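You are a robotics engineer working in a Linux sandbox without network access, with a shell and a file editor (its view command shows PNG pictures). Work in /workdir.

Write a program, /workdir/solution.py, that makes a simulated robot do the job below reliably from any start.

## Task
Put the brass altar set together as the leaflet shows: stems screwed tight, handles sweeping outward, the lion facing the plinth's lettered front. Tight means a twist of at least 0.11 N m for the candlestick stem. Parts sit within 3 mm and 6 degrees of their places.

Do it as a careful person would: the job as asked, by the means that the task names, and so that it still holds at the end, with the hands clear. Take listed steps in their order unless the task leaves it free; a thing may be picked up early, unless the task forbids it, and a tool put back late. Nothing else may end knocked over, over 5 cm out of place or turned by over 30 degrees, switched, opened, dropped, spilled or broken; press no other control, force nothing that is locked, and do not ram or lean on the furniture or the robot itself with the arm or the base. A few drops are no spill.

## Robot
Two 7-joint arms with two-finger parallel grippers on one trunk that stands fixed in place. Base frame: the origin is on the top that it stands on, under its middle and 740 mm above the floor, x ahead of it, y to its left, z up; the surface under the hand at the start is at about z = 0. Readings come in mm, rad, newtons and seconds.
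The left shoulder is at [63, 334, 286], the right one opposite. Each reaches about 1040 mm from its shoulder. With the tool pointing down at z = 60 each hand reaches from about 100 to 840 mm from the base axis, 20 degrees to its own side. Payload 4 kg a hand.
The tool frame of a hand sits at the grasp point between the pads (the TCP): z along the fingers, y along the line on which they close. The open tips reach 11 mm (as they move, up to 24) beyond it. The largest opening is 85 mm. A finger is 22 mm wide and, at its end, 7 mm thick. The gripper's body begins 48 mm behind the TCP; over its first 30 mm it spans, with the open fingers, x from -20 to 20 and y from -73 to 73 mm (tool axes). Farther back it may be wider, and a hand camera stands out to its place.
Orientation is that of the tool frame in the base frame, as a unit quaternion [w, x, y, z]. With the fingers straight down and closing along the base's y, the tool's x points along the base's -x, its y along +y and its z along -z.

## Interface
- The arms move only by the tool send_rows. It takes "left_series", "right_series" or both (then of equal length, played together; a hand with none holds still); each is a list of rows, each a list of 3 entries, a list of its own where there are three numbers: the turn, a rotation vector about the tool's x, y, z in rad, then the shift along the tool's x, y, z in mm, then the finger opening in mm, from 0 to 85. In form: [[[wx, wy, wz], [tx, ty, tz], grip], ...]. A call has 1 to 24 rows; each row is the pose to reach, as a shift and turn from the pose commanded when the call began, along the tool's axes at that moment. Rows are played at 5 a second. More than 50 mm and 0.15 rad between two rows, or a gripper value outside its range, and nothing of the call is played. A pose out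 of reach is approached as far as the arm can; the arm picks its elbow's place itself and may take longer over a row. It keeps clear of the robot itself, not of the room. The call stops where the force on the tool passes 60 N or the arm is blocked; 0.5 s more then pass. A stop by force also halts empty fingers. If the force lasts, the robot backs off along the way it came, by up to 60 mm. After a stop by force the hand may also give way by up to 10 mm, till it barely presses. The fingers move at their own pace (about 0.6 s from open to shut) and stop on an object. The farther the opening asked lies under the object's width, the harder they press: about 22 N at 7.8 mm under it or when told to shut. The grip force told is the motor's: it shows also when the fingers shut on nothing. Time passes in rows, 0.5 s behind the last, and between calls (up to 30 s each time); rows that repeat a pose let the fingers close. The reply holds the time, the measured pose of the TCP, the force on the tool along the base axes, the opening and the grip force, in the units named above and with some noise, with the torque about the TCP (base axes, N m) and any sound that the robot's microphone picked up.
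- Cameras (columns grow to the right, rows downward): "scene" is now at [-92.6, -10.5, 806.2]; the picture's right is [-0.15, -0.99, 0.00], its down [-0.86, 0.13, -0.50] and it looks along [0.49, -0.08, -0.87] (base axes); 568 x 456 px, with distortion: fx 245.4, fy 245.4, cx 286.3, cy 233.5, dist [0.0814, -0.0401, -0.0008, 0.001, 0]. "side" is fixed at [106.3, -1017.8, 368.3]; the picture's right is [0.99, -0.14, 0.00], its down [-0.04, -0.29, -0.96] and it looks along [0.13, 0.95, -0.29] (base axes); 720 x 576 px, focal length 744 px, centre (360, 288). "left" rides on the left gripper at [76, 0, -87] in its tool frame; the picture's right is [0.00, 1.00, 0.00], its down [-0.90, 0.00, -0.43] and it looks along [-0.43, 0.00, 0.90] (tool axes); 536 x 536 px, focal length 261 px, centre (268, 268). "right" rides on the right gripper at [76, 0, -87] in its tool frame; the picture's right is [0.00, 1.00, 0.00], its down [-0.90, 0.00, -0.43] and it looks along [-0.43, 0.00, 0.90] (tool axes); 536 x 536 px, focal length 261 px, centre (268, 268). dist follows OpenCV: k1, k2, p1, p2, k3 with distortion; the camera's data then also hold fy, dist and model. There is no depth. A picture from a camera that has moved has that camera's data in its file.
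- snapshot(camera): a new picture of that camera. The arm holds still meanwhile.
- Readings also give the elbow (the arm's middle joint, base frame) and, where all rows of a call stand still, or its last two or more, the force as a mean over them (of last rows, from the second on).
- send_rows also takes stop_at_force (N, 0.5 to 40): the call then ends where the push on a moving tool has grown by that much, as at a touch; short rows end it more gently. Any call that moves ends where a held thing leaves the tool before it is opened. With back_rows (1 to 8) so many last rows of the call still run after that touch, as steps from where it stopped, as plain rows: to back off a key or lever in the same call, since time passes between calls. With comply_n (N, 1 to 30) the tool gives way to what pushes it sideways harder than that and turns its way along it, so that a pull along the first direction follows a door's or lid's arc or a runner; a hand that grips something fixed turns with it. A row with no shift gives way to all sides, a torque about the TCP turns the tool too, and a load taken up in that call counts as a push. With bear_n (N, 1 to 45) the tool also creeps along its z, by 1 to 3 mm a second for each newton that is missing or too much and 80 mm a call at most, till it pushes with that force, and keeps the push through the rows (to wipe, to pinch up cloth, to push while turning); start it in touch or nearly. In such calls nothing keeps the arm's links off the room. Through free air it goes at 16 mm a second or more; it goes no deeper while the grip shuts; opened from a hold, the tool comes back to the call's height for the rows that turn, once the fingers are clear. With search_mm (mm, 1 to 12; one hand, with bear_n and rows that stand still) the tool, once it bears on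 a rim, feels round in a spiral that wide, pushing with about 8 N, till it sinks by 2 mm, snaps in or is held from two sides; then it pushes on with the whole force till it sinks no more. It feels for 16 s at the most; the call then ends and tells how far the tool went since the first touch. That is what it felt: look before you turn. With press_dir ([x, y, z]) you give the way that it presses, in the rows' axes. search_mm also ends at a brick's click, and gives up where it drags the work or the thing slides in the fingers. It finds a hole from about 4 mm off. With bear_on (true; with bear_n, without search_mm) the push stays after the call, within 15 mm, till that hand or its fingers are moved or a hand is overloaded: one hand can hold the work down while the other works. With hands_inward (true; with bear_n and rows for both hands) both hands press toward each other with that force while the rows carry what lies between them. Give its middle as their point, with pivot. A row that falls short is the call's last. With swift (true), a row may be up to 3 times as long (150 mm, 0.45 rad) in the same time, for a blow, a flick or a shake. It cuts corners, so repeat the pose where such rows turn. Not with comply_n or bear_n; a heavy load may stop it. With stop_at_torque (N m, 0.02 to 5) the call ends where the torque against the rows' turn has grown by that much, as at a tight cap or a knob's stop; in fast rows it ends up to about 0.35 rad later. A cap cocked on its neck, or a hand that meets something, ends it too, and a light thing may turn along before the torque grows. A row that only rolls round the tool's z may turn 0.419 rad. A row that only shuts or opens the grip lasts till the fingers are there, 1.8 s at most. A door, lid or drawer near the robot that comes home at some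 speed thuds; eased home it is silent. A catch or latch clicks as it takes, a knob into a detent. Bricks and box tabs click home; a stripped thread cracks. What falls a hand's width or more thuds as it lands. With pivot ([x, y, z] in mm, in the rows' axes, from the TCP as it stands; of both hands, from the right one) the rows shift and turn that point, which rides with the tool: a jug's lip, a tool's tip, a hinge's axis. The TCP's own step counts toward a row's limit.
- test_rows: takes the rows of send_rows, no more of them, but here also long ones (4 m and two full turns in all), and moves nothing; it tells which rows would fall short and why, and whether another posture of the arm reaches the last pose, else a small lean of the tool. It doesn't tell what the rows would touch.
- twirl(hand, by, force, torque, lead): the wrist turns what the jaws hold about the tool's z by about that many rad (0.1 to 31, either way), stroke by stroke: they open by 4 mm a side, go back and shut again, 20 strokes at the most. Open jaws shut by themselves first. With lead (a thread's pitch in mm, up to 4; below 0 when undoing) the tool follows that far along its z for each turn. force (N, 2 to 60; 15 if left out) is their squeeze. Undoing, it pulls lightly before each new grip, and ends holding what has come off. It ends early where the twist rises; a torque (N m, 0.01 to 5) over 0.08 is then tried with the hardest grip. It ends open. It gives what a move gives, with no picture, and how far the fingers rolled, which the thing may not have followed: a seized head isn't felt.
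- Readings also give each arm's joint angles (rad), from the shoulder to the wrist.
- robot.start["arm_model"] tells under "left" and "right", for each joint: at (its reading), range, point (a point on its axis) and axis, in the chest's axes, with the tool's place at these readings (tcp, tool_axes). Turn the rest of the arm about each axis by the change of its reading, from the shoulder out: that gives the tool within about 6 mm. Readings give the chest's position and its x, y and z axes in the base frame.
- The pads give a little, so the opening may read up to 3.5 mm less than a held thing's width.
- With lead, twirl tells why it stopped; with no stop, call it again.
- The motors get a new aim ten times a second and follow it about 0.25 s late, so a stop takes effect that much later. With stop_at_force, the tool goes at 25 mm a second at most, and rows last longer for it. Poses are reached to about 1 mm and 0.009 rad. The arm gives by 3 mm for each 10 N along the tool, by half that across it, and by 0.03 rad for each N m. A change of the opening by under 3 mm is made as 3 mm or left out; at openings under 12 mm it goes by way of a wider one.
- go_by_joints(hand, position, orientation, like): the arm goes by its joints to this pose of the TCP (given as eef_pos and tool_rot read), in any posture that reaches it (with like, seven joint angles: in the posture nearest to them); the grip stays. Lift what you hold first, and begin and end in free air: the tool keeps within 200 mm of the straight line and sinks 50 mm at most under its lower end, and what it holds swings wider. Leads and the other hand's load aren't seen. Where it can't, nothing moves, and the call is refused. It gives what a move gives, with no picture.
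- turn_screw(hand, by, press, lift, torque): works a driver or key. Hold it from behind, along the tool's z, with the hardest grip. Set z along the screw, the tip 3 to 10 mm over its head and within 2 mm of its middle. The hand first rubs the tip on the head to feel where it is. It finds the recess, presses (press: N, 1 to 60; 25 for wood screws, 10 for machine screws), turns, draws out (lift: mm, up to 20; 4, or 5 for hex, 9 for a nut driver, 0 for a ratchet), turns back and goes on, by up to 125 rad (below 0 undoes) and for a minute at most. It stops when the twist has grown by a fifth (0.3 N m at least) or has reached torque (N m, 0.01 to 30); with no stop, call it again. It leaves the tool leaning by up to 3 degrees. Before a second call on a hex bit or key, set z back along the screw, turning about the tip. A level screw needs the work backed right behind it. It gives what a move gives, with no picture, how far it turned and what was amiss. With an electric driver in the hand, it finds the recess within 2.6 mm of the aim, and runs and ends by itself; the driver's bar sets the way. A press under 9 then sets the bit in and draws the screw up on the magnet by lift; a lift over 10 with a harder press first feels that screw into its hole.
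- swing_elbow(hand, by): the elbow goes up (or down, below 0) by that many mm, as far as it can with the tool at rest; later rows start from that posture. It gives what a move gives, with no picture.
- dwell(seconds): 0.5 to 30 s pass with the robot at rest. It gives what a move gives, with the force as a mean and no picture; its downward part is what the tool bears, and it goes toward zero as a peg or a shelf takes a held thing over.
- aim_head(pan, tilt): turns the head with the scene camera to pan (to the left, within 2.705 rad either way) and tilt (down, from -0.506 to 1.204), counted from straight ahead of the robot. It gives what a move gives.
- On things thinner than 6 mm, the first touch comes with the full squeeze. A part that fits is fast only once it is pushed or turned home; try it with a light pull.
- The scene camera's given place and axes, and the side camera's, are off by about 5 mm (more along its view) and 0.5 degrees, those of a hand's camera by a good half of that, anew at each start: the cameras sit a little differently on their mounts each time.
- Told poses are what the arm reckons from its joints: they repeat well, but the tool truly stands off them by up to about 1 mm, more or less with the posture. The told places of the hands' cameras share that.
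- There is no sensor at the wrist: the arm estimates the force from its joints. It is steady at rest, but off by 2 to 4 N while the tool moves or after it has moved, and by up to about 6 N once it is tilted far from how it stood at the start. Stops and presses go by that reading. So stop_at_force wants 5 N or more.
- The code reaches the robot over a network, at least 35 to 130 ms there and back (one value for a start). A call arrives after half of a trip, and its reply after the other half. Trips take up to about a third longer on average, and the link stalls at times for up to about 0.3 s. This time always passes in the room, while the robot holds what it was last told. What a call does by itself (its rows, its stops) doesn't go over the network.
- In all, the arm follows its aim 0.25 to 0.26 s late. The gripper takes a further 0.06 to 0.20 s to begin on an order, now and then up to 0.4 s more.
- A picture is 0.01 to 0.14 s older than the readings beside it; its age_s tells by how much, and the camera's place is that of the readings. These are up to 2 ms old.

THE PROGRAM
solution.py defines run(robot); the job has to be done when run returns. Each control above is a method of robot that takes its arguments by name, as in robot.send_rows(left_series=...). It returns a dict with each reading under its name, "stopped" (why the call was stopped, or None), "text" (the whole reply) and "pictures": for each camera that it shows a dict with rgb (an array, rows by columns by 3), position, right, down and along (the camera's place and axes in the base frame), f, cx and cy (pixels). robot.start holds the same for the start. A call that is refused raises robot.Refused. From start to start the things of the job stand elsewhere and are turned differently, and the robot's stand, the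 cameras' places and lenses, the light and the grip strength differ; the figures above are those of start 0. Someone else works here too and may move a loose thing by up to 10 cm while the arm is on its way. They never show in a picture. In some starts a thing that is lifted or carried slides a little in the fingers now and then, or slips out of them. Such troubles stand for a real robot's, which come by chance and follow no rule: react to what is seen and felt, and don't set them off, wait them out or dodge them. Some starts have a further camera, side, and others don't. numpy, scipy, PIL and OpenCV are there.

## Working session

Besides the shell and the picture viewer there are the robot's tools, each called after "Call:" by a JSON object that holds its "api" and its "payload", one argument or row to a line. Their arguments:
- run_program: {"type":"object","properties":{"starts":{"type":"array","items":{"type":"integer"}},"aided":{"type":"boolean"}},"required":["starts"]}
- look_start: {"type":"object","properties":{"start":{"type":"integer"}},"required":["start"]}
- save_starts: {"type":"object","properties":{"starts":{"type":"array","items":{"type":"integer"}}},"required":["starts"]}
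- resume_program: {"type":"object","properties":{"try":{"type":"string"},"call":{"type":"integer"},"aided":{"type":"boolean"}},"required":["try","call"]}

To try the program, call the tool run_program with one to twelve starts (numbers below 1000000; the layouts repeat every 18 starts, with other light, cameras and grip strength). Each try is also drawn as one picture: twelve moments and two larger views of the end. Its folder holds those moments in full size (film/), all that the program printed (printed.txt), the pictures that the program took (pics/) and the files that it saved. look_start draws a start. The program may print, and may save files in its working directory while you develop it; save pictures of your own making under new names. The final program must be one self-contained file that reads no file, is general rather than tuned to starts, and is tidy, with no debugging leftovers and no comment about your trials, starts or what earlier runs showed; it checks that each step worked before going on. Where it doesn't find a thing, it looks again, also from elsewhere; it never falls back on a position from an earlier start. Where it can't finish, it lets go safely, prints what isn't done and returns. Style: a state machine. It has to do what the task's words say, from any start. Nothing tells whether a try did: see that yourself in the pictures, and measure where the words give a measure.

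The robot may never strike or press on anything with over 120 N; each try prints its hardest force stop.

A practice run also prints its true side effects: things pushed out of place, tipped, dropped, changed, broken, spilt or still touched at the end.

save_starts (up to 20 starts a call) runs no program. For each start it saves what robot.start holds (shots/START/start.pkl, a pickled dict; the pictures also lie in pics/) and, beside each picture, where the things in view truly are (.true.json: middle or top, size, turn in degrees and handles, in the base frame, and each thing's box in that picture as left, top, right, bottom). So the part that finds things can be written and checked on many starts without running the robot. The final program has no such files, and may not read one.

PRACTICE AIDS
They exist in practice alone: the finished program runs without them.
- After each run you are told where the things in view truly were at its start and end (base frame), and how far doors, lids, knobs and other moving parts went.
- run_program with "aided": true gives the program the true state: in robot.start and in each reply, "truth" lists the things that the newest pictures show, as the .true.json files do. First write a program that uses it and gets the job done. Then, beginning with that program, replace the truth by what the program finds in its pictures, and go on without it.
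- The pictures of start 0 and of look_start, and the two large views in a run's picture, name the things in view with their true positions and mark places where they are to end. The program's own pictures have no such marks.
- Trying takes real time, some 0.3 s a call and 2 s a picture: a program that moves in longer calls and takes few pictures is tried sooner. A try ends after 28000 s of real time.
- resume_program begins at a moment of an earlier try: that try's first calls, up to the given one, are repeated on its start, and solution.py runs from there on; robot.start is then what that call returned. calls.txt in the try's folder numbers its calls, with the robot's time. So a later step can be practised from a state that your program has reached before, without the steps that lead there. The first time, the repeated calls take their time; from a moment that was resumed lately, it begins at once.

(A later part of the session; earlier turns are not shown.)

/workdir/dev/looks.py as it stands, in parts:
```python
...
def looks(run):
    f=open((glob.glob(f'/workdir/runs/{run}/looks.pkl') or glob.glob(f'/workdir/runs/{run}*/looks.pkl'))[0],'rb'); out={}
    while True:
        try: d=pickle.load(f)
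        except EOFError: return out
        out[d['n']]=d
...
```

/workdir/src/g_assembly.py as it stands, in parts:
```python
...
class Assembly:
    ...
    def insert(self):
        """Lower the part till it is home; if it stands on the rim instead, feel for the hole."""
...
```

```bash
cd /workdir && cat dev/fitshape.py dev/shapes0.py dev/env.py dev/world.py; ls runs runs/015_start2; cat runs/015_start2/printed.txt | cut -c1-190 | head -150
```

```text
from dev.env import *
g=load('/workdir/dev/shapes0.py'); globals().update(g)
from dev.base0 import Rq
np.set_printoptions(suppress=True,linewidth=200,precision=2)
def tool(L,h): return pose(L[h+'_eef_pos'],Rq(L[h+'_tool_rot']))
def getview(f):
    d=pickle.load(open(f,'rb')); L=d['last']
    sc=[]
    for h in HANDS:
        own=norm(np.array(L[h+'_eef_pos'])-d['pic']['position'])<120 and abs(place(inverse(tool(L,h)),d['pic']['position'])[0]-76)<3
        sc+=hand_screens(tool(L,h),L[h+'_gripper_width'],1.2 if own else 3.5)
    return View(d['pic'],screens=sc),L
def shapefit(kind,obs,p,fixed=(),iters=14,sig=1.0):
    p=np.array(p,float);p0=p.copy(); n=len(p)
    sp=np.full(n,sig); sp[list(fixed)]=1e-3
    sh=Shape(*build(kind,p))
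    things=[Thing(kind,T,sh) for v,T in obs]
    for t,(v,T) in zip(things,obs):
        fit(t,[v],(0.02,0.02,0.05,4,4,4),(10,8,6,4,3,2)); fit(t,[v],(0.03,0.03,0.05,4,4,4),(4,3,2,2))
    for it in range(iters):
        reach=3 if it<4 else 2 if it<8 else 1.5
        sh=Shape(*build(kind,p),spacing=0.8)
        dV=np.array([np.vstack([s.points for s in build(kind,p+1e-3*np.eye(n)[k])])-sh.points for k in range(n)])/1e-3
        N=n+6*len(obs); H=np.zeros((N,N)); b=np.zeros(N); H[:n,:n]=np.diag(sp**-2.); b[:n]=(p0-p)/sp**2; tot=[]
        for j,(t,(v,T)) in enumerate(zip(things,obs)):
            t.shape=sh; idx=v.edges(t,gap=1.5); X,m,sl,w=v.match(t,idx,reach)
            e=sh.dev_ends[idx];a=sh.dev_along[idx][None,:,None]
            dP=dV[:,e[:,0]]*(1-a)+dV[:,e[:,1]]*a
            J=np.zeros((len(idx),N)); J[:,:n]=np.einsum('kij,ij->ik',dP,sl@t.T[:3,:3]); J[:,n+6*j:n+6*j+6]=np.hstack([np.cross(X-t.middle,sl),sl])
            w=w/(1+(m/(0.4*reach))**2)**2
            H+=(J.T*w)@J; b+=(J.T*w)@m; k=np.arange(n+6*j,n+6*j+6); H[k,k]+=np.array([0.01]*3+[0.7]*3)**-2
            tot.append(np.sqrt((w*m*m).sum()/w.sum()))
        s=np.linalg.solve(H,b); p+=s[:n]
        for j,t in enumerate(things):
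            c=t.middle; d=s[n+6*j:n+6*j+6]; t.T=pose(c+d[3:],d[:3])@pose(-c)@t.T
    print(kind,'rms',np.array(tot)); print(np.round(p,2).tolist())
    print('  size',sh.high-sh.low, 'moved',[np.round(t.middle-place(T,sh.middle),1).tolist() for t,(v,T) in zip(things,obs)])
    return p,[overlay(g,v,[t],box=260) for t,(v,T) in zip(things,obs)]
D=np.radians
def held(run,name,c,z,toolyaw,Tobj,ks=('side0.0','side-0.8','side-1.6','under','held')):
    G=inverse(pose((c[0],c[1],z),(0,0,toolyaw))@TOOL_DOWN)@Tobj
    out=[]
    for k in ks:
        v,L=getview(f'runs/{run}/{name}_{k}.pkl'); out.append((v,tool(L,'right')@G))
    return out
def table(pat,T): return [(getview(f)[0],T) for f in sorted(glob.glob(pat))]
def Z(x,y,z,a): return pose((x,y,z),(0,0,D(a)))
OBS=dict(
 stem=lambda: held('004_start2','stem',(347,-264),56,0,Z(347,-264,0,0))+table('runs/003_start9/stem_*',pose((320,241,14),(0,0,D(-89)))@spin(y=D(91))@shift(z=-45)),
 urn=lambda: held('004_start2','urn',(379,-145),108,D(-70),Z(379,-145,0,-70))+table('runs/003_start9/urn_*',Z(360,-262,0,77)),
 lid=lambda: held('005_start9','lid',(181,12),68,D(-110),Z(181,12,0,-110))+table('runs/003_start9/lid_*',Z(181,12,0,-110)),
 pan=lambda: held('005_start9','pan',(205,99),21,D(-60),Z(205,99,0,0))+table('runs/003_start9/pan_*',Z(205,99,0,0)),
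 plinth=lambda: table('runs/003_start9/plinth_*',Z(351,-11,0,-91))+table('runs/003_start9/foot_*',Z(351,-11,0,-91))+table('runs/003_start9/lid_0.8_0.2*',Z(351,-11,0,-91)),
 handle=lambda: held('004_start2','handle',(251,-94),84,D(-76),Z(251,-94,0,-76)@shift(-6,0,20)@spin(z=np.pi)@spin(z=np.pi),('side0.0','side-0.8','side-1.6','under')),
)
if __name__=='__main__':
    ims=[]
    for kind in sys.argv[1:]:
        p,im=shapefit(kind,OBS[kind](),P[kind],fixed={'stem':(0,21),'urn':(18,),'lid':(2,),'pan':(1,),'plinth':(0,1),'handle':(0,)}[kind]); ims+=im
    tile(ims,'v/a.png')
# parameterised shapes for offline refinement
P=dict(
 stem=[14.0, 11.08, 8.01, 15.18, 7.19, 21.28, 13.56, 30.44, 13.57, 44.32, 7.04, 54.47, 5.95, 66.4, 10.87, 72.64, 10.92, 76.77, 3.92, 87.5, 2.4, 90.0, 3.08],
 pan=[4.1,27,5,13,24.5,5.5,3,10],
 socket=[10,3,9,6,11,24,12,28,31,10,8,14],
 urn=[32.3,14,28.8,37.6,37.9,47.6,40.5,55,40,68.5,37,73.5,23.9,82.2,23.9,98.2,25.9,99,102,19.8, 41.7,55,68.5, 30,3.1,7.4,6.9,12.9,4.8,17.4,6.2,30,9.0,40.5, 49,9.7,8.3,62.5,78,4.5],
 plinth=[150,55,22,110,35,25,33,31,26,40,14,48,14,52,3,59,2,61,31,7,3.6,0.5],
 handle=[6, -7.5,7.5, -10,10,8.5,23,-6,34,6,42,-11,43,0,54, -23,49,-14,62, 4,3.2,-10,3],
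 lid=[19,6,26.5,8,23.5,14,18,19,8,24, 0,4,31,8,9,7.5, 0,0,40,6.5,6,10, 0,0,53,8.3,7.5,8, 0,-5,53,6.5,6.5,6.5, 0,-12,50.5,4,3.5,3.5, 0,14,41,3.5,3,8.3,-0.3, 5.5,-3.5,60.5,1.7,1.2,2.6, 4.5,-8.5,22,-5.5,42,2.3, 20,17,2.2],
)
def build(kind,p):
    p=list(p)
    if kind=='stem':
        prof=[(p[-1],10),(p[-1],0),(p[0],0)]+[(p[2*i],p[2*i+1]) for i in range(9)]+[(p[18],p[17]),(p[18],p[19]),(p[20],p[21])]
        return [lathe(prof)]
    if kind=='pan':
        return [lathe([(p[0],0),(p[7],0),(p[1],p[2]),(p[1],p[3]),(p[4],p[3]),(p[4],p[5]),(p[0],p[6])],loop=True)]
    if kind=='socket':
        return [lathe([(3.9,10),(3.9,0),(p[0],0),(p[0],p[1]),(p[2],p[3]),(p[4],p[5]),(p[6],p[7]),(p[6],p[8]),(p[9],p[8]),(p[10],p[11])])]
    if kind=='urn':
        S=[lathe([(p[1],p[0]),(p[2],p[3]),(p[4],p[5]),(p[20],p[21]),(p[20],p[22]),(p[10],p[11]),(p[12],p[13]),(p[14],p[15]),(p[16],p[17]),(p[16],p[18]),(p[19],p[18]),(p[19],66),(14,56),(6,51)])]
        r=p[23];q=p[24:34]
        for a in (-90,30,150):
            a=np.radians(a)
            S.append(lathe([(q[0]-1,0),(q[0],1.2),(q[0],q[1]),(q[2],q[1]),(q[2],q[3]),(q[4],q[5]),(q[6],q[7]),(q[8],q[9]),(q[8]-3,q[9]+6)],shift(r*np.cos(a),r*np.sin(a)),16))
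        x,hx,hy,z0,z1,h=p[34:]
        for s in (-1,1): S.append(block([(hx,hy,z0),(hx,hy,z1),(h,h,z1),(h,h,z1-11)],shift(s*x)))
        return S
    if kind=='plinth':
        S=[block([(p[0],p[1],0),(p[0],p[1],p[2])])]
        for s in (-1,1): S.append(lathe([(p[4],p[2])]+[(p[2*i],p[2*i+1]) for i in range(2,7)]+[(p[14],p[13]),(p[14],p[15]),(p[16],p[17])],shift(s*p[3])))
        for a in (-90,30,150):
            a=np.radians(a)
            S.append(lathe([(p[19],p[2]-1),(p[19],p[2]+p[21]),(p[20],p[2]+p[21]),(p[20],p[2]+0.05)],shift(p[18]*np.cos(a),p[18]*np.sin(a)),20))
        return S
    if kind=='handle':
        h=p[0]; sec=[(p[1],0,p[2],0),(p[3],p[4]+10,p[5],p[6])]+[tuple(p[i:i+4]) for i in (7,11,15)]
        S=[Solid([[(-a,-h,b),(-c,-h,d),(-c,h,d),(-a,h,b)] for a,b,c,d in sec])]
        S.append(block([(p[20],p[20],p[21]),(p[19],p[19],p[21]+p[22]),(p[19],p[19],1)]))
        return S
    if kind=='lid':
        S=[lathe([(p[0]-1,0),(p[0],p[1]),(p[2],p[1]),(p[2],p[3]),(p[4],p[5]),(p[6],p[7]),(p[8],p[9])])]
        for i in range(10,40,6): S.append(egg((0,p[i+1],p[i+2]),p[i+3:i+6]))
        S.append(egg((0,p[41],p[42]),p[43:46],p[46]))
        for s in (-1,1):
            S.append(egg((s*p[47],p[48],p[49]),p[50:53],sides=8))
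            a=np.arange(8)*np.pi/4; ring=np.c_[np.cos(a),np.sin(a),0*a]*p[58]
            S.append(Solid([ring+(s*p[53],p[54],p[55]),ring+(s*p[53],p[56],p[57])]))
        for k in range(8):
            a=k*np.pi/4; S.append(egg((p[59]*np.cos(a),p[59]*np.sin(a),p[60]),(p[61],p[61],1.2),sides=8))
        return S
import glob,pickle,json,os,sys
def load(*extra,only=None):
    g={}
    for f in (only or sorted(glob.glob('/workdir/src/*.py')))+list(extra): exec(compile(open(f).read(),f,'exec'),g)
    return g
def overlay(g,view,things,s=4,pad=12,others=(),reach=1.5,box=None):
    np=g['np'];cv2=g['cv2']
    pts=np.vstack([view.project(g['place'](t.T,t.shape.points))[0] for t in things])
    lo=np.clip(pts.min(0)-pad,0,view.size-8).astype(int); hi=np.clip(pts.max(0)+pad,lo+8,view.size).astype(int)
    if box: s=min(s,box/max(hi-lo))
    im=np.clip(view.colour[lo[1]:hi[1],lo[0]:hi[0],::-1]*215,0,255).astype('u1')
    im=cv2.resize(im,None,fx=s,fy=s,interpolation=cv2.INTER_CUBIC)
    for t in things:
        idx=view.edges(t,[o for o in list(others)+list(things) if o is not t],gap=1.5)
        if len(idx)==0: continue
        P,m,_,w=view.match(t,idx,reach)
        for u,mm,ww in zip(view.project(P)[0],m,w):
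            c=(0,255,0) if abs(mm)<0.8 and ww>0.3 else (255,0,255)
            cv2.circle(im,tuple(((u-lo+0.5)*s-0.5).round().astype(int)),1 if s>2.5 else 0,c,-1)
    return im
def tile(ims,out,width=1600):
    import numpy as np,cv2
    rows=[[]];w=0
    for i in ims:
        if w+i.shape[1]>width and rows[-1]: rows.append([]);w=0
        rows[-1].append(i);w+=i.shape[1]
    R=[]
    for r in rows:
        H=max(i.shape[0] for i in r); a=np.hstack([cv2.copyMakeBorder(i,0,H-i.shape[0],0,0,0) for i in r]); R.append(a)
    W=max(a.shape[1] for a in R)
    cv2.imwrite(out,np.vstack([cv2.copyMakeBorder(a,0,0,0,W-a.shape[1],0) for a in R]))
class Fake:
    class Refused(Exception): pass
    def __init__(s,start=0): s.start=pickle.load(open(f'/workdir/shots/{start}/start.pkl','rb'))
import sys,time,glob,pickle,json
sys.path.insert(0,'/workdir')
from dev.env import *
g=load(); globals().update({k:v for k,v in g.items() if not k.startswith('__')})
np.set_printoptions(suppress=True,precision=2,linewidth=200)
NAMES={'altar plinth':'plinth','brass urn':'urn','lion lid':'lid','drip pan':'pan','candle socket':'socket','candlestick stem':'stem','handle stand':'stand','urn handle':'handle','gift box leaflet':'leaflet','altar set leaflet':'leaflet','xylophone leaflet':'leaflet'}
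def true_things(s):
    d=pickle.load(open(sorted(glob.glob(f'/workdir/runs/009_start{s}/survey.pkl')+glob.glob(f'/workdir/runs/01[0-2]_start{s}/survey.pkl'))[-1],'rb')) if s!=14 else dict(truth=sum((json.load(open(f))['things'] for f in glob.glob('/workdir/shots/14/pics/*.true.json')),[]))
    out=[]
    for t in d['truth']:
        k=NAMES.get(t['name'])
        if not k: continue
        yaw=np.radians(t['yaw'])
        if t['tilt']>45: T=pose([*t['centre'][:2],0],(0,0,yaw))@RESTS['stem'][1]
        else:
            m=SHAPES[k].middle*[1,1,0]*(k!='leaflet')
            T=pose([*t['centre'][:2],20 if k=='handle' else 0],(0,0,yaw))@pose(-m)
        th=Thing(k,T)
        if not any(o.kind==k and distance(o.T,T)<20 for o in out): out.append(th)
    return out
runs:
002_start9
003_start9
004_start2
005_start9
006_start9
007_start8
008_start8
009_start0
009_start1
009_start10
009_start11
009_start2
009_start3
009_start4
009_start5
009_start6
009_start7
009_start8
009_start9
010_start12
010_start13
010_start15
010_start16
010_start17
011_start14
012_start14
013_start2
014_start15
014_start2
015_start1
015_start15
015_start2

runs/015_start2:
calls.txt
film
film.png
looks.pkl
pics
printed.txt
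solution.py
== survey t=0 call=0
== calibrate t=42 call=16
   mounts [(array([ 2.7, -1.4, -2.5]), array([-0.44,  0.16, -0.26])), (array([-0.8,  3. ,  5.2]), array([ 0.3 , -0.05,  0.  ]))] leaflets [array([590., 475.]), array([ 550., -275.])]  | true
== identify t=112 call=47
   found [('urn', [379.0, -145.0, 52.0], 0.87), ('lid', [194.0, 60.0, 32.0], 0.88), ('stem', [197.0, 287.0, 45.0], 0.84), ('pan', [422.0, 388.0, 7.0], 0.81), ('socket', [288.0, 463.0, 16.0],
== choose t=112 call=47
== approach t=112 call=47 urn right lean 0.00 cost 0.0 at [ 379. -145.   52.] -> seat
   #15 locate urn 0.89 moved [ 0.11  0.09 -0.32] [-0. -0. -0.] | true[-0.5 -0.4 -0.2] yaw -70.0 (-70) tilt 0
   #16 locate urn 0.86 moved [-0.02 -0.1   0.15] [-0.  -0.1 -0. ] | true[-0.4 -0.3 -0.4] yaw -70.0 (-70) tilt 0
   #17 locate urn 0.86 moved [ 0.04 -0.1  -0.09] [-0.  -0.1  0. ] | true[-0.4 -0.2 -0.3] yaw -70.0 (-70) tilt 0
== grasp t=144 call=58
   #18 load 0.80 w 49.9 moved [ 0.03 -0.16 -0.22] [0.  0.2 0.1] wide 0.81 [ 0.03 -0.08 -0.11] [ 0. -0.  0.] | true[-0.8 -0.2 -0.2] yaw -70.0 (-70) tilt 0
== carry t=148 call=61
== align t=156 call=64
   #19 load 0.87 w 49.9 moved [-0.1  -0.08 -0.05] [ 0.  -0.1 -0. ] wide 0.86 [ 0.   -0.05 -0.02] [ 0. -0.  0.] | true[ 0.1 -0.5 -0.1] yaw 95.0 (96) tilt 0
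   #19 locate plinth 0.73 moved [ 0.14  0.37 -0.23] [-0.  -0.   0.1] | true[-0.8 -0.2  1. ] yaw 96.0 (96) tilt 0
   #20 load 0.85 w 49.9 moved [ 0.05 -0.02 -0.02] [ 0.  0. -0.] wide 0.84 [ 0.06 -0.04 -0.03] [0. 0. 0.] | true[ 0.4 -0.5 -0. ] yaw 95.0 (96) tilt 0
   #20 locate plinth 0.71 moved [-0.08 -0.09 -0.04] [-0. -0. -0.] | true[-0.7 -0.2  1.1] yaw 96.0 (96) tilt 0
== insert t=159 call=69
   stop: stopped in row 10 (right hand): the force on the tool changed by as much as was asked; the commanded pose now lies on the row's line, as far along as the tool got False F [ 1.8  0.2
   off home [-0.18  0.06  1.01] [ 0.  -0.  -0.3] F [ 1.8  0.2 -1.8] -> release
== release t=162 call=70
== check t=164 call=71
   #22 locate urn 0.82 moved [0.32 0.2  0.52] [ 0.1  0.1 -0.4] | true[-0.1 -0.3  0. ] yaw 95.0 (95) tilt 0
   holds True [0.34 0.72 0.5 ] [ 0.4 -0.2 -0.4]  | true[-0.2 -0.5 -0.2] yaw 95.0 (95) tilt 0
== choose t=170 call=76
== approach t=170 call=76 handle right lean 0.00 cost 0.0 at [251. -94.  46.] -> seat
   #23 locate handle 0.70 moved [ 0.14 -0.3  -0.44] [ 0.  -0.  -0.1] | true[ 0.2  0.6 -0.5] yaw -76.0 (-75) tilt 0
   #24 locate handle 0.68 moved [-0.17 -0.28 -0.8 ] [-0.  -0.1  0.1] | true[0.4 0.9 0.3] yaw -76.0 (-75) tilt 0
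   #25 locate handle 0.68 moved [ 0.16 -0.15  0.17] [ 0.  -0.  -0.2] | true[0.2 1.  0.1] yaw -76.0 (-76) tilt 0
== grasp t=187 call=87
   #26 load 0.84 w 12.2 moved [-0.27 -0.    0.14] [ 0.  -0.7  0. ] wide 0.88 [-0.44 -0.04  0.59] [0.1 0.2 0. ] | true[-0.4  0.8  0.1] yaw -76.0 (-76) tilt 0
== carry t=190 call=90
== align t=194 call=92
   #27 load 0.65 w 12.2 moved [ 0.14  0.09 -0.06] [-0.   0.3  0.2] wide 0.78 [ 0.94 -0.11 -0.67] [ 0.   0.2 -0.3] | true[-0.   1.1 -0.2] yaw -84.0 (-84) tilt 1
   #27 locate urn 0.71 moved [-0.09  0.24  0.05] [ 0.1  0.1 -0.2] | true[ 0.  -0.3  0.2] yaw 95.0 (96) tilt 0
   #28 load 0.76 w 12.2 moved [ 0.03  0.12 -0.01] [-0.1  0.1  0.1] wide 0.67 [-2.19  0.15  0.17] [-0.1 -2.4  0.4] | true[ 0.4  0.9 -0.1] yaw -84.0 (-85) tilt 0
   #28 locate urn 0.83 moved [-0.27  0.17  0.47] [ 0.1 -0.  -0.1] | true[ 0.3 -0.3 -0.2] yaw 95.0 (95) tilt 0
== insert t=198 call=97
   off home [ 0.47 -0.4  -0.88] [ 0.1 -0.3 -0.1] F [-0.2 -1.4  0.5] -> release
== release t=201 call=98
== check t=203 call=99
   #30 locate handle 0.59 moved [ 0.15  0.11 -0.21] [-0.1  0.1  0.1] | true[-0.4  0.5 -0.6] yaw -84.0 (-85) tilt 0
   holds True [-1.9   1.94 -1.05] [3.2 2.  0.2]  | true[0.7 0.  0.9] yaw -84.0 (-84) tilt 0
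== choose t=209 call=104
== approach t=209 call=104 handle left lean 0.00 cost 0.0 at [ 267. -158.   45.] -> seat
   #31 locate handle 0.65 moved [-0.58  0.19  0.43] [ 0.  -0.  -0.2] | true[ 0.5  0.8 -0.4] yaw -75.0 (-76) tilt 0
   #32 locate handle 0.56 moved [-0.04 -0.05 -0.  ] [0.1 0.  0. ] | true[ 0.5  0.9 -0.4] yaw -75.0 (-76) tilt 0
   #33 locate handle 0.55 moved [ 0.15  0.09 -0.08] [0.1 0.  0.1] | true[ 0.3  0.9 -0.3] yaw -75.0 (-76) tilt 0
== grasp t=235 call=116
   #34 load 0.56 w 12.2 moved [-0.18 -0.01 -0.06] [ 0.  -0.3  0.1] wide 0.70 [ 0.3  -0.01 -1.2 ] [-0.  -0.9 -0.2] | true[ 0.7  1.  -0.3] yaw -75.0 (-76) tilt 0
== carry t=239 call=119
== align t=246 call=122
   #35 load 0.85 w 12.2 moved [-0.14  0.04 -0.  ] [-0.  -0.5  0. ] wide 0.87 [ 1.01  0.02 -1.44] [ 0.2 -0.3  0.4] | true[ 0.3 -0.5  0. ] yaw 96.0 (95) tilt 1
   #35 locate urn 0.74 moved [-0.27 -0.66 -0.99] [-0.   0.1 -0.1] | true[0.4 0.3 1.1] yaw 95.0 (95) tilt 0
   #36 load 0.81 w 12.2 moved [-0.    0.01  0.01] [ 0.  -0.1  0. ] wide 0.89 [ 0.83 -0.03 -1.59] [ 0.2 -0.5  0.3] | true[ 0.5 -0.2 -0.4] yaw 96.0 (95) tilt 1
   #36 locate urn 0.66 moved [0.03 0.22 0.2 ] [ 0.  0. -0.] | true[0.3 0.1 0.9] yaw 95.0 (95) tilt 0
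== insert t=250 call=127
   stop: stopped in row 11 (left hand): the force on the tool changed by as much as was asked; the commanded pose now lies on the row's line, as far along as the tool got False F [-0.9 -1.1 
   off home [0.32 0.02 0.57] [ 0.  -0.  -0.1] F [-0.9 -1.1  2.9] -> release
== release t=253 call=128
== check t=255 call=129
   #38 locate handle 0.50 moved [-0.08 -0.28  0.21] [ 0. -0. -0.] | true[ 0.4  0.4 -0.1] yaw 96.0 (95) tilt 0
   holds True [-0.14 -1.15 -0.56] [-1.9  0.2 -1.1]  | true[0.4 0.7 0.7] yaw 96.0 (94) tilt 0
== choose t=261 call=134
== approach t=261 call=134 lid left lean 0.00 cost 0.0 at [194.  60.  32.] -> seat
   #39 locate lid 0.91 moved [ 0.12 -0.01 -0.4 ] [ 0.  -0.  -0.2] | true[-0.1  0.6  0. ] yaw -110.0 (-110) tilt 0
   #40 locate lid 0.93 moved [0.   0.18 0.14] [ 0.   0.  -0.1] | true[-0.1  0.4 -0.1] yaw -110.0 (-110) tilt 0
   #41 locate lid 0.89 moved [-0.26  0.07  0.54] [0.  0.  0.2] | true[ 0.2  0.3 -0.7] yaw -110.0 (-110) tilt 0
== grasp t=283 call=145
   #42 load 0.78 w 16.6 moved [-0.09 -0.1  -0.11] [-0.   0.1  0.2] wide 0.77 [ 0.14  0.01 -0.49] [ 0.  -0.1 -0.2] | true[ 0.2  0.3 -0.7] yaw -110.0 (-110) tilt 0
== carry t=286 call=148
== align t=294 call=151
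   #43 load 0.74 w 16.6 moved [ 0.07  0.01 -0.06] [-0.1  0.2  0.1] wide 0.76 [ 0.05  0.01 -0.37] [ 0.  -0.2 -0.2] | true[ 0.4  0.2 -0.8] yaw 96.0 (95) tilt 1
   #43 locate urn 0.68 moved [-0.01  0.37 -0.42] [-0.   0.1 -0.1] | true[ 0.4 -0.   1.1] yaw 95.0 (95) tilt 0
   #44 load 0.76 w 16.6 moved [ 0.18 -0.02 -0.  ] [0.1 0.2 0.2] wide 0.75 [ 0.08 -0.02 -0.4 ] [ 0.2 -0.3 -0.2] | true[ 0.3  0.3 -1.5] yaw 96.0 (95) tilt 1
   #44 locate urn 0.68 moved [-0.21 -0.21  0.04] [-0.1  0.1 -0. ] | true[0.5 0.1 1. ] yaw 95.0 (95) tilt 0
== insert t=299 call=156
   off home [-0.24 -0.34  0.32] [ 0.  -0.2  0. ] F [-0.5  0.6  4.7] -> release
== release t=301 call=157
== check t=303 call=158
   #46 locate lid 0.79 moved [-0.17 -0.02 -0.12] [ 0.  -0.1  0.1] | true[-0.  -0.  -0.5] yaw 96.0 (95) tilt 0
   holds True [-0.03  0.08 -0.16] [ 0.1 -0.   0.4]  | true[ 0.  -0.  -0.4] yaw 96.0 (96) tilt 0
== choose t=309 call=163
== approach t=309 call=163 stem right lean 0.00 cost 0.0 at [ 348. -264.   45.] -> seat
   #47 locate stem 0.87 moved [ 0.04 -0.12 -0.26] [-0.   0.   7.2] | true[-0.6 -0.3  0.3] yaw -72.0 (15) tilt 0
   #48 locate stem 0.84 moved [-0.25  0.04 -0.16] [-0.   0.  -4.4] | true[-0.4 -0.4  0.5] yaw -72.0 (11) tilt 0
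   #49 locate stem 0.85 moved [-0.2  -0.08  0.04] [-0.   0.  -3.1] | true[-0.2 -0.3  0.4] yaw -72.0 (8) tilt 0
== grasp t=354 call=175
   #50 load 0.86 w 21.8 moved [-0.05  0.1   0.05] [-0.2 -0.1  0. ] wide 0.86 [-0.13  0.    0.57] [-0.   0.2 -0. ] | true[ 0.  -0.4  0.2] yaw -72.0 (8) tilt 0
== carry t=358 call=178
== align t=362 call=180
   #51 load 0.87 w 21.8 moved [0.09 0.   0.03] [ 0.   0.1 -0. ] wide 0.85 [-0.08  0.03  0.38] [-0.1  0.1  0. ] | true[-0.5 -0.6  0.9] yaw -44.0 (36) tilt 0
   #51 locate plinth 0.75 moved [-0.09  0.97  0.68] [0.1 0.  0.2] | true[-0.2 -0.6  1.1] yaw 96.0 (96) tilt 0
   #52 load 0.91 w 21.8 moved [-0.06 -0.02  0.01] [ 0.  -0.1  0. ] wide 0.90 [-0.11  0.    0.4 ] [0.  0.1 0. ] | true[ 0.6 -0.4  1. ] yaw -44.0 (36) tilt 0
   #52 locate plinth 0.67 moved [-0.16 -0.19  0.3 ] [ 0.   0.1 -0.1] | true[-0.1 -0.4  0.8] yaw 96.0 (96) tilt 0
== insert t=366 call=185
   stop: stopped in row 7 (right hand): the force on the tool changed by as much as was asked; the commanded pose now lies on the row's line, as far along as the tool got False F [ 1.2 -0.3 
   off home [-0.46 -0.6   3.87] [-0.  -0.2  0.1] F [ 1.2 -0.3  1. ] -> screw
== screw t=368 call=186
{'stopped': None, 'time': 431.2, 'left_eef_pos': [130.1, 700.1, 400.0], 'left_force': [-0.2, -0.2, 1.4], 'left_mean force': [-0.17, -0.09, 1.52], 'left_gripper_width': 32.3, 'left_grip_force
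   stop: the twist at the wrist rose to the torque asked for False F [ 0.  -0.6 -0.3] z 143.4
{'stopped': 'the twist at the wrist rose to the torque asked for', 'time': 482.6, 'left_eef_pos': [130.1, 700.1, 400.0], 'left_force': [-0.2, 0.0, 1.4], 'left_mean force': [-0.13, -0.07, 1.4
== release t=483 call=188
== check t=484 call=189
   #54 locate stem 0.81 moved [ 0.5  -0.56  0.1 ] [ 0.  -0.2  0.1] | true[ 0.2 -0.4  0.1] yaw -39.0 (36) tilt 0
   holds True [-0.04 -0.23  0.8 ] [ -0.   -0.1 -60.1]  | true[ 0.1 -0.2 -0.6] yaw -39.0 (36) tilt 0
== choose t=490 call=194
== approach t=490 call=194 stem right lean 0.00 cost 0.0 at [197. 287.  45.] -> seat
   #55 locate stem 0.83 moved [ 0.03 -0.05 -0.26] [-0.  -0.  -0.3] | true[-0.2 -0.1  0.5] yaw -74.0 (-6) tilt 0
   #56 locate stem 0.83 moved [ 0.16 -0.21 -0.03] [-0.  -0.  -1.2] | true[-0.4  0.1  0.6] yaw -74.0 (-8) tilt 0
   #57 locate stem 0.84 moved [-0.05 -0.17  0.11] [-0.  -0.  -0.5] | true[-0.3  0.2  0.5] yaw -74.0 (-8) tilt 0
== grasp t=510 call=205
   #58 load 0.84 w 21.8 moved [-0.13 -0.14  0.03] [-0.  -0.2  0. ] wide 0.83 [-0.17 -0.02  0.53] [0.  0.1 0. ] | true[0.2 0.2 0.5] yaw -74.0 (-8) tilt 0
== carry t=513 call=208
== align t=517 call=210
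   #59 load 0.87 w 21.8 moved [ 0.01  0.08 -0.01] [-0.1  0.  -0. ] wide 0.89 [ 0.1   0.01 -0.41] [-0.  -0.1 -0.1] | true[0.2 0.1 0.4] yaw -75.0 (-9) tilt 0
   #59 locate plinth 0.73 moved [ 0.48 -2.11 -1.6 ] [-0.  -0.  -0.1] | true[-0.   2.2  2.3] yaw 96.0 (96) tilt 0
   #60 load 0.81 w 21.8 moved [-0.01 -0.05 -0.02] [ 0. -0. -0.] wide 0.56 [-1.17  0.14 -1.48] [-0.1 -1.4 -0.2] | true[ 0.  -0.   0.5] yaw -75.0 (-9) tilt 0
   #60 locate plinth 0.65 moved [ 0.08 -0.26 -0.14] [-0. -0. -0.] | true[-0.1  2.4  2.5] yaw 96.0 (96) tilt 0
== insert t=521 call=215
   stop: stopped in row 8 (right hand): the force on the tool changed by as much as was asked; the commanded pose now lies on the row's line, as far along as the tool got False F [2.3 3.  0.
   off home [-1.14  1.62  6.1 ] [ 0.1  0.1 -0.2] F [2.3 3.  0.6] -> screw
== screw t=524 call=216
{'stopped': None, 'time': 585.6, 'left_eef_pos': [130.1, 700.1, 400.0], 'left_force': [-0.3, -0.2, 1.7], 'left_mean force': [-0.31, -0.12, 1.71], 'left_gripper_width': 32.3, 'left_grip_force
   stop: the twist at the wrist rose to the torque asked for False F [0.2 0.1 0.6] z 142.9
{'stopped': 'the twist at the wrist rose to the torque asked for', 'time': 636.4, 'left_eef_pos': [130.1, 700.1, 400.0], 'left_force': [-0.3, -0.1, 1.8], 'left_mean force': [-0.38, -0.17, 1.
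== release t=636 call=218
== check t=638 call=219
   #62 locate stem 0.88 moved [-0.64  2.28  1.31] [ 0.1 -0.1 -0.1] | true[ 0.4 -0.4  0.9] yaw -71.0 (-9) tilt 0
   holds True [0.07 0.11 0.9 ] [  -0.1   -0.1 -104.7]  | true[ 0.2 -0.4  0.1] yaw -71.0 (-9) tilt 0
== choose t=643 call=224
== approach t=643 call=224 pan left lean 0.00 cost 0.0 at [422. 388.   7.] -> seat
   #63 locate pan 0.94 moved [ 0.18 -0.52 -0.03] [-0.  -0.  -3.4] | true[-0.5  0.2  0.3] yaw -176.0 (-4) tilt 0
   #64 locate pan 0.93 moved [ 0.05 -0.05 -0.03] [-0.   0.   0.8] | true[-0.6  0.2  0.3] yaw -176.0 (-4) tilt 0
   #65 locate pan 0.91 moved [ 0.2  -0.08  0.56] [-0.  -0.  -0.5] | true[-0.8  0.3 -0.2] yaw -176.0 (-4) tilt 0
== grasp t=671 call=236
   #66 load 0.85 w 53.8 moved [-0.05  0.08 -0.05] [-0.   0.3 -0. ] wide 0.85 [ 0.04  0.   -0.05] [-0.   0.1 -0.1] | true[-0.7 -0.1 -0.1] yaw -176.0 (-4) tilt 0
== carry t=675 call=239
== align t=682 call=242
   #67 load 0.81 w 53.8 moved [ 0.   -0.01 -0.01] [ 0.1  0.  -0. ] wide 0.81 [ 0.13 -0.01 -0.14] [ 0.1  0.1 -0.2] | true[ 0.6  0.5 -0.7] yaw 118.0 (-69) tilt 0
   #67 locate stem 0.52 moved [-0.61  0.86 -0.94] [ 0.1 -0.1 -0.1] | true[ 1.1 -1.3  1.7] yaw -39.0 (96) tilt 0
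   #68 load 0.82 w 53.8 moved [ 0.02 -0.03 -0.01] [0.1 0.  0. ] wide 0.82 [ 0.2  -0.02 -0.22] [0.  0.2 0. ] | true[ 0.4  0.5 -1.2] yaw 119.0 (-69) tilt 1
   #68 locate stem 0.46 moved [-0.16  0.5  -0.37] [ 0.1 -0.1 -0. ] | true[ 1.3 -1.7  2.1] yaw -39.0 (96) tilt 0
== insert t=687 call=247
   stop: stopped in row 13 (left hand): the force on the tool changed by as much as was asked; the commanded pose now lies on the row's line, as far along as the tool got False F [-0.6 -2.8 
   off home [ 0.59 -1.17  2.14] [-0.2 -0.1  0.2] F [-0.6 -2.8  4.1] -> release
== release t=690 call=248
== check t=692 call=249
   #70 locate pan 0.87 moved [ 0.41 -0.84  1.18] [-0.1  0.1 -0. ] | true[-0.2  0.3  0.6] yaw 118.0 (-69) tilt 0
```

```bash
cd /workdir && python3 - <<'E'
import sys; sys.path.insert(0,'/workdir')
from dev.looks import *
for r in ['013_start2','014_start15','014_start2','015_start1','015_start15','015_start2']:
    try: L=looks(r)
    except Exception as e: print(r,e); continue
    print(r,' '.join(f"{n}{d['state'][:2]}:{d['part'][0][:2] if d['part'] else ''}" for n,d in L.items() if n>14))
L=looks('015_start2')
seen=set()
for n,d in L.items():
    for t in d['truth']:
        if t['name'] not in seen: seen.add(t['name']); print({k:v for k,v in t.items() if k!='box'})
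E
```

```text
013_start2 15ap:ur 16ap:ur 17ap:ur 18gr:ur 19al:ur 20al:ur 21ch:ur 22ch:ur 23ap:ha 24fi:ha
014_start15 15ap:ur 16ap:ur 17ap:ur 18gr:ur 19al:ur 20al:ur 21ch:ur 22ch:ur 23ap:ha 24ap:ha 25ap:ha 26gr:ha 27al:ha 28al:ha
014_start2 15ap:ur 16ap:ur 17ap:ur 18gr:ur 19al:ur 20al:ur 21ch:ur 22ch:ur 23ap:ha 24ap:ha 25ap:ha 26gr:ha 27al:ha 28al:ha 29ch:ha 30ch:ha 31ap:ha 32ap:ha 33ap:ha 34gr:ha 35al:ha 36al:ha 37al:ha 38al:ha 39al:ha 40al:ha
015_start1 15ap:ur 16ap:ur 17ap:ur 18gr:ur 19al:ur 20al:ur 21ch:ur 22ch:ur 23ap:ha 24ap:ha 25ap:ha 26gr:ha 27al:ha 28al:ha 29ch:ha 30ch:ha 31ap:ha 32ap:ha 33ap:ha 34gr:ha 35al:ha 36al:ha 37al:ha 38al:ha 39al:ha 40al:ha
015_start15 15ap:ur 16ap:ur 17ap:ur 18gr:ur
015_start2 15ap:ur 16ap:ur 17ap:ur 18gr:ur 19al:ur 20al:ur 21ch:ur 22ch:ur 23ap:ha 24ap:ha 25ap:ha 26gr:ha 27al:ha 28al:ha 29ch:ha 30ch:ha 31ap:ha 32ap:ha 33ap:ha 34gr:ha 35al:ha 36al:ha 37ch:ha 38ch:ha 39ap:li 40ap:li 41ap:li 42gr:li 43al:li 44al:li 45ch:li 46ch:li 47ap:st 48ap:st 49ap:st 50gr:st 51al:st 52al:st 53ch:st 54ch:st 55ap:st 56ap:st 57ap:st 58gr:st 59al:st 60al:st 61ch:st 62ch:st 63ap:pa 64ap:pa 65ap:pa 66gr:pa 67al:pa 68al:pa 69ch:pa 70ch:pa 71ap:pa 72ap:pa 73ap:pa 74gr:pa 75al:pa 76al:pa 77ch:pa 78ch:pa 79ap:so 80ap:so 81ap:so 82gr:so 83al:so 84al:so 85ch:so 86ch:so 87ap:so 88ap:so 89ap:so 90ap:so 91ap:so 92gr:so 93al:so 94al:so 95ch:so 96ch:so
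{'name': 'altar plinth', 'centre': [373.0, 111.0, 31.0], 'size': [300.0, 110.0, 61.0], 'yaw': 96.0, 'tilt': 0, 'foot_top_z': [0.0, 61.0]}
{'name': 'brass urn', 'centre': [379.0, -145.0, 51.0], 'size': [118.0, 84.0, 102.0], 'yaw': -70.0, 'tilt': 0, 'foot_top_z': [0.0, 102.0]}
{'name': 'urn handle', 'centre': [251.0, -94.0, 45.0], 'size': [34.0, 12.0, 72.0], 'yaw': -76.0, 'tilt': 0, 'foot_top_z': [9.0, 81.0]}
{'name': 'lion lid', 'centre': [195.0, 60.0, 32.0], 'size': [53.0, 53.0, 63.0], 'yaw': -110.0, 'tilt': 0, 'foot_top_z': [0.0, 63.0]}
{'name': 'drip pan', 'centre': [422.0, 388.0, 7.0], 'size': [54.0, 54.0, 13.0], 'yaw': -176.0, 'tilt': 0, 'foot_top_z': [0.0, 13.0]}
{'name': 'candle socket', 'centre': [342.0, 302.0, 16.0], 'size': [24.0, 24.0, 31.0], 'yaw': 22.0, 'tilt': 0, 'foot_top_z': [0.0, 31.0]}
{'name': 'candlestick stem', 'centre': [197.0, 287.0, 45.0], 'size': [28.0, 28.0, 90.0], 'yaw': -74.0, 'tilt': 0, 'foot_top_z': [0.0, 91.0]}
{'name': 'altar set leaflet', 'centre': [576.0, 464.0, 133.0], 'size': [420.0, 193.0, 265.0], 'yaw': -89.0, 'tilt': 0, 'foot_top_z': [0.0, 265.0]}
{'name': 'red gift box right lid wing', 'centre': [595.0, 194.0, 2.0], 'handles': [[582.0, 212.0, 2.0]], 'moves': 'turns', 'axis': [1.0, 0.0, 0.0], 'pivot': [597.0, 177.0, 2.0], 'now': 0.0, 'shut_open': [90.0, 0.0]}
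{'name': 'red gift box lid flap', 'centre': [530.0, 100.0, 2.0], 'handles': [[516.0, 100.0, 2.0]], 'moves': 'turns', 'axis': [0.0, 1.0, 0.0], 'pivot': [551.0, 100.0, 2.0], 'now': -0.0, 'shut_open': [90.0, 0.0]}
{'name': 'handle stand', 'centre': [259.0, -126.0, 10.0], 'size': [120.0, 45.0, 20.0], 'yaw': -76.0, 'tilt': 0, 'foot_top_z': [0.0, 20.0]}
{'name': 'red gift box lid', 'centre': [597.0, 100.0, 2.0], 'moves': 'turns', 'axis': [0.0, 1.0, 0.0], 'pivot': [644.0, 100.0, 2.0], 'now': -0.0, 'shut_open': [90.0, 0.0]}
{'name': 'red gift box left lid wing', 'centre': [595.0, 6.0, 2.0], 'handles': [[582.0, -12.0, 2.0]], 'moves': 'turns', 'axis': [-1.0, 0.0, 0.0], 'pivot': [597.0, 23.0, 2.0], 'now': 0.0, 'shut_open': [90.0, 0.0]}
{'name': 'teal banded bamboo tube', 'centre': [335.0, -679.0, 9.0], 'size': [18.0, 146.0, 18.0], 'yaw': -90.0, 'tilt': 0, 'foot_top_z': [0.0, 18.0]}
{'name': 'orange banded bamboo tube', 'centre': [335.0, -727.0, 9.0], 'size': [18.0, 182.0, 18.0], 'yaw': -90.0, 'tilt': 0, 'foot_top_z': [0.0, 18.0]}
{'name': 'xylophone leaflet', 'centre': [559.0, -720.0, 133.0], 'size': [420.0, 193.0, 265.0], 'yaw': -90.0, 'tilt': 0, 'foot_top_z': [0.0, 265.0]}
{'name': 'pink banded bamboo tube', 'centre': [320.0, -775.0, 9.0], 'size': [18.0, 110.0, 18.0], 'yaw': -90.0, 'tilt': 0, 'foot_top_z': [0.0, 18.0]}
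{'name': 'gift box leaflet', 'centre': [551.0, -280.0, 133.0], 'size': [420.0, 193.0, 265.0], 'yaw': 90.0, 'tilt': 0, 'foot_top_z': [0.0, 265.0]}
{'name': 'red gift box left back ear', 'centre': [670.0, -7.0, 2.0], 'handles': [[648.0, 3.0, 2.0]], 'moves': 'turns', 'axis': [0.0, 1.0, 0.0], 'pivot': [698.0, -8.0, 2.0], 'now': 0.0, 'shut_open': [90.0, 0.0]}
{'name': 'red gift box right back ear', 'centre': [670.0, 207.0, 2.0], 'handles': [[648.0, 203.0, 2.0]], 'moves': 'turns', 'axis': [0.0, 1.0, 0.0], 'pivot': [698.0, 208.0, 2.0], 'now': 0.0, 'shut_open': [90.0, 0.0]}
{'name': 'baked mooncake', 'centre': [750.0, 335.0, 16.0], 'size': [55.0, 55.0, 31.0], 'yaw': 90.0, 'tilt': 0, 'foot_top_z': [0.0, 31.0]}
```

```bash
cd /workdir && python3 -m dev.looks 015_start2 79 80 81 83 84 85 86 96 -p 10 -b 400 -r
```

```text
(no output)
```

View /workdir/v/a.png

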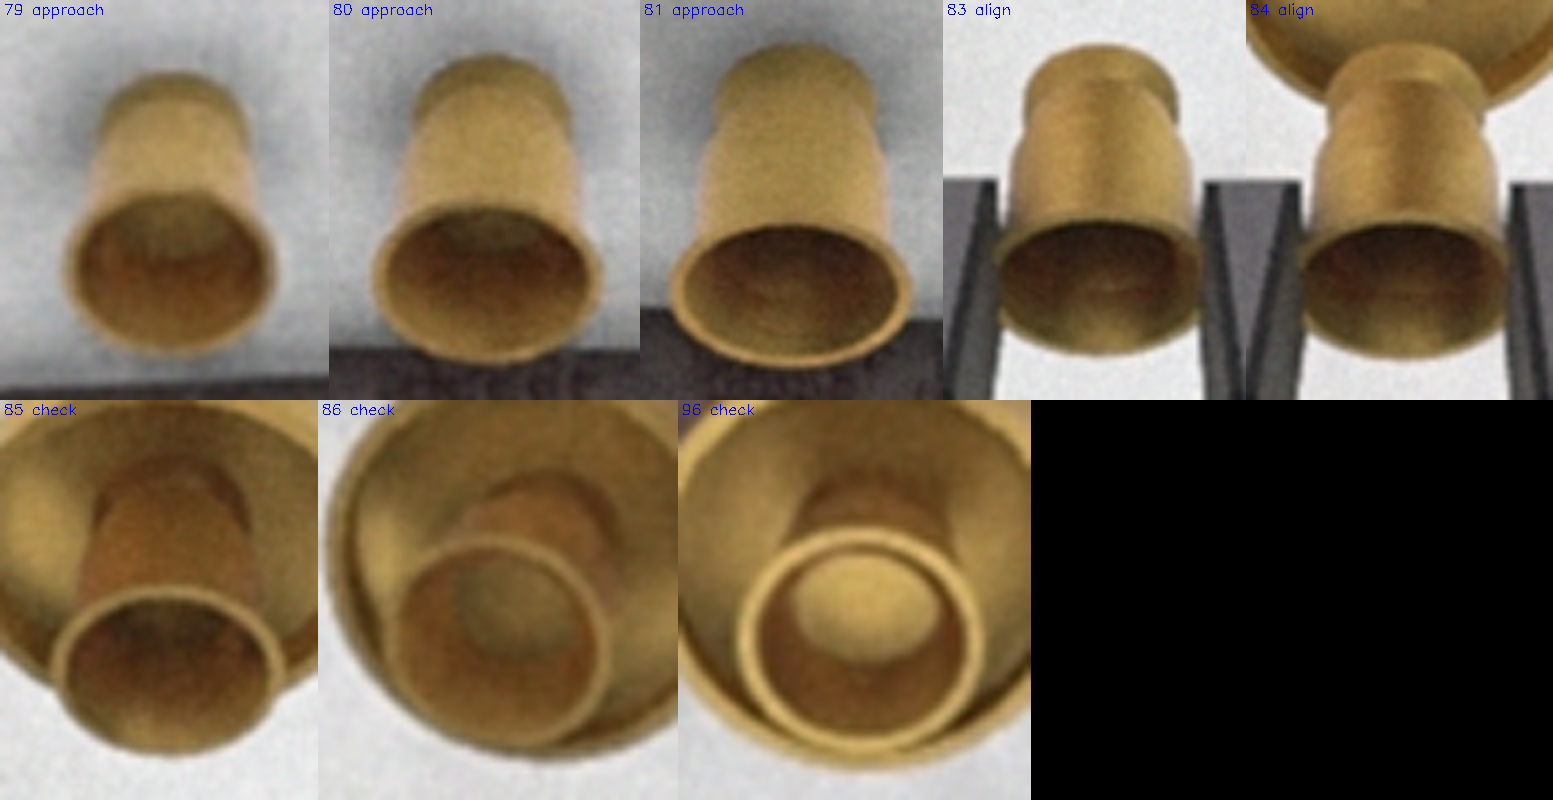

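```bash
cd /workdir && ls runs/003_start9 runs/004_start2 runs/005_start9 | tr '\n' ' '; cat dev/x3.py | head -40; tail -3 runs/015_start2/calls.txt
```

```text
runs/003_start9: calls.txt film film.png foot_0.0_0.0.pkl foot_0.7_0.0.pkl handle_0.0_2.0.pkl handle_0.7_2.0.pkl leaf0.pkl leaf1.pkl leaf2.pkl leaf3.pkl lid_0.0_0.2.pkl lid_0.0_1.2.pkl lid_0.8_0.2.pkl lid_0.8_1.2.pkl pan_0.0_-0.8.pkl pan_0.6_-0.8.pkl pics plinth_0.0_0.0.pkl plinth_0.7_0.0.pkl printed.txt sock_0.0_0.0.pkl solution.py stem_0.0_0.0.pkl stem_0.6_0.0.pkl urn_0.0_0.0.pkl urn_0.0_1.2.pkl urn_0.7_0.0.pkl urn_0.7_1.2.pkl  runs/004_start2: calls.txt film film.png handle_grip.pkl handle_held.pkl handle_pre.pkl handle_side-0.8.pkl handle_side-1.6.pkl handle_side0.0.pkl handle_under.pkl lid_grip.pkl lid_held.pkl lid_pre.pkl lid_side-0.8.pkl lid_side-1.6.pkl lid_side0.0.pkl lid_under.pkl pics printed.txt sock_grip.pkl sock_held.pkl sock_pre.pkl sock_side-0.8.pkl sock_side-1.6.pkl sock_side0.0.pkl sock_under.pkl solution.py stem_grip.pkl stem_held.pkl stem_pre.pkl stem_side-0.8.pkl stem_side-1.6.pkl stem_side0.0.pkl stem_under.pkl urn_grip.pkl urn_held.pkl urn_pre.pkl urn_side-0.8.pkl urn_side-1.6.pkl urn_side0.0.pkl urn_under.pkl  runs/005_start9: film film.png hand20_-1.6.pkl hand20_0.0.pkl hand50_-1.6.pkl hand50_0.0.pkl hand85_-1.6.pkl hand85_0.0.pkl lid_grip.pkl lid_held.pkl lid_pre.pkl lid_side-0.8.pkl lid_side-1.6.pkl lid_side0.0.pkl lid_under.pkl pan_grip.pkl pan_held.pkl pan_pre.pkl pan_side-0.8.pkl pan_side-1.6.pkl pan_side0.0.pkl pan_under.pkl pics printed.txt sock_grip.pkl sock_held.pkl sock_pre.pkl sock_side-0.8.pkl sock_side-1.6.pkl sock_side0.0.pkl sock_under.pkl solution.py 
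_CALLS,_SECS=120,200
import pickle
def upright(x,y,z,yaw): return pose((x,y,z),(0,0,yaw))@TOOL_DOWN
def run(robot):
    arms=[Arm(robot,n) for n in HANDS]
    def go(arm,goal):
        like=[float(a) for a in arm.angles(goal)]
        path=arm.arc(arm.aim,goal,arm.roll_sign*(arm.joints[4]+arm.joints[6]))
        try: print('   test:',robot.test_rows(**arm.rows([path[i] for i in np.unique(np.linspace(0, len(path) - 1, 24).round().astype(int))],85))['text'])
        except robot.Refused as e: print('   test refused',e)
        try:
            r=robot.go_by_joints(hand=arm.name,position=goal[:3,3].tolist(),orientation=np.roll(Rotation.from_matrix(goal[:3,:3]).as_quat(),1).tolist(),like=like)
            arm.read(r); arm.aim=goal
            print(arm.name,goal[:3,3].round(),'t',r['time'],'err %.1f'%distance(arm.tool,goal),'like',np.round(like,2),'j',arm.joints.round(2),r['text'][:200].replace('\n',' | '))
        except robot.Refused as e:
            print(arm.name,goal[:3,3].round(),'like',np.round(like,2),'REFUSED',e)
            print('   rows',arm.follow(path),arm.joints)
    def park(arm): go(arm,upright(130,arm.side*720,400,np.pi+arm.side*1.2))
    for arm in arms: arm.follow([raised(arm.aim,330)])
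    for arm in arms: park(arm)
    for arm in arms:
        for x,y in ((330,500),(300,300),(300,100)):
            go(arm,upright(x,arm.side*y,330,np.pi))
        go(arm,upright(300,0,300,np.pi+1.2)@spin(x=0.5))
        go(arm,upright(300,0,300,np.pi-1.2)@spin(x=0.5))
        go(arm,upright(300,0,300,np.pi-1.2)@spin(y=0.6))
        go(arm,upright(300,0,300,np.pi)@spin(y=-0.6))
        go(arm,upright(300,0,300,np.pi)@spin(y=0.7))
        park(arm)
350 850.1 s snapshot
351 851.9 s send_rows
352 858.2 s go_by_joints
```

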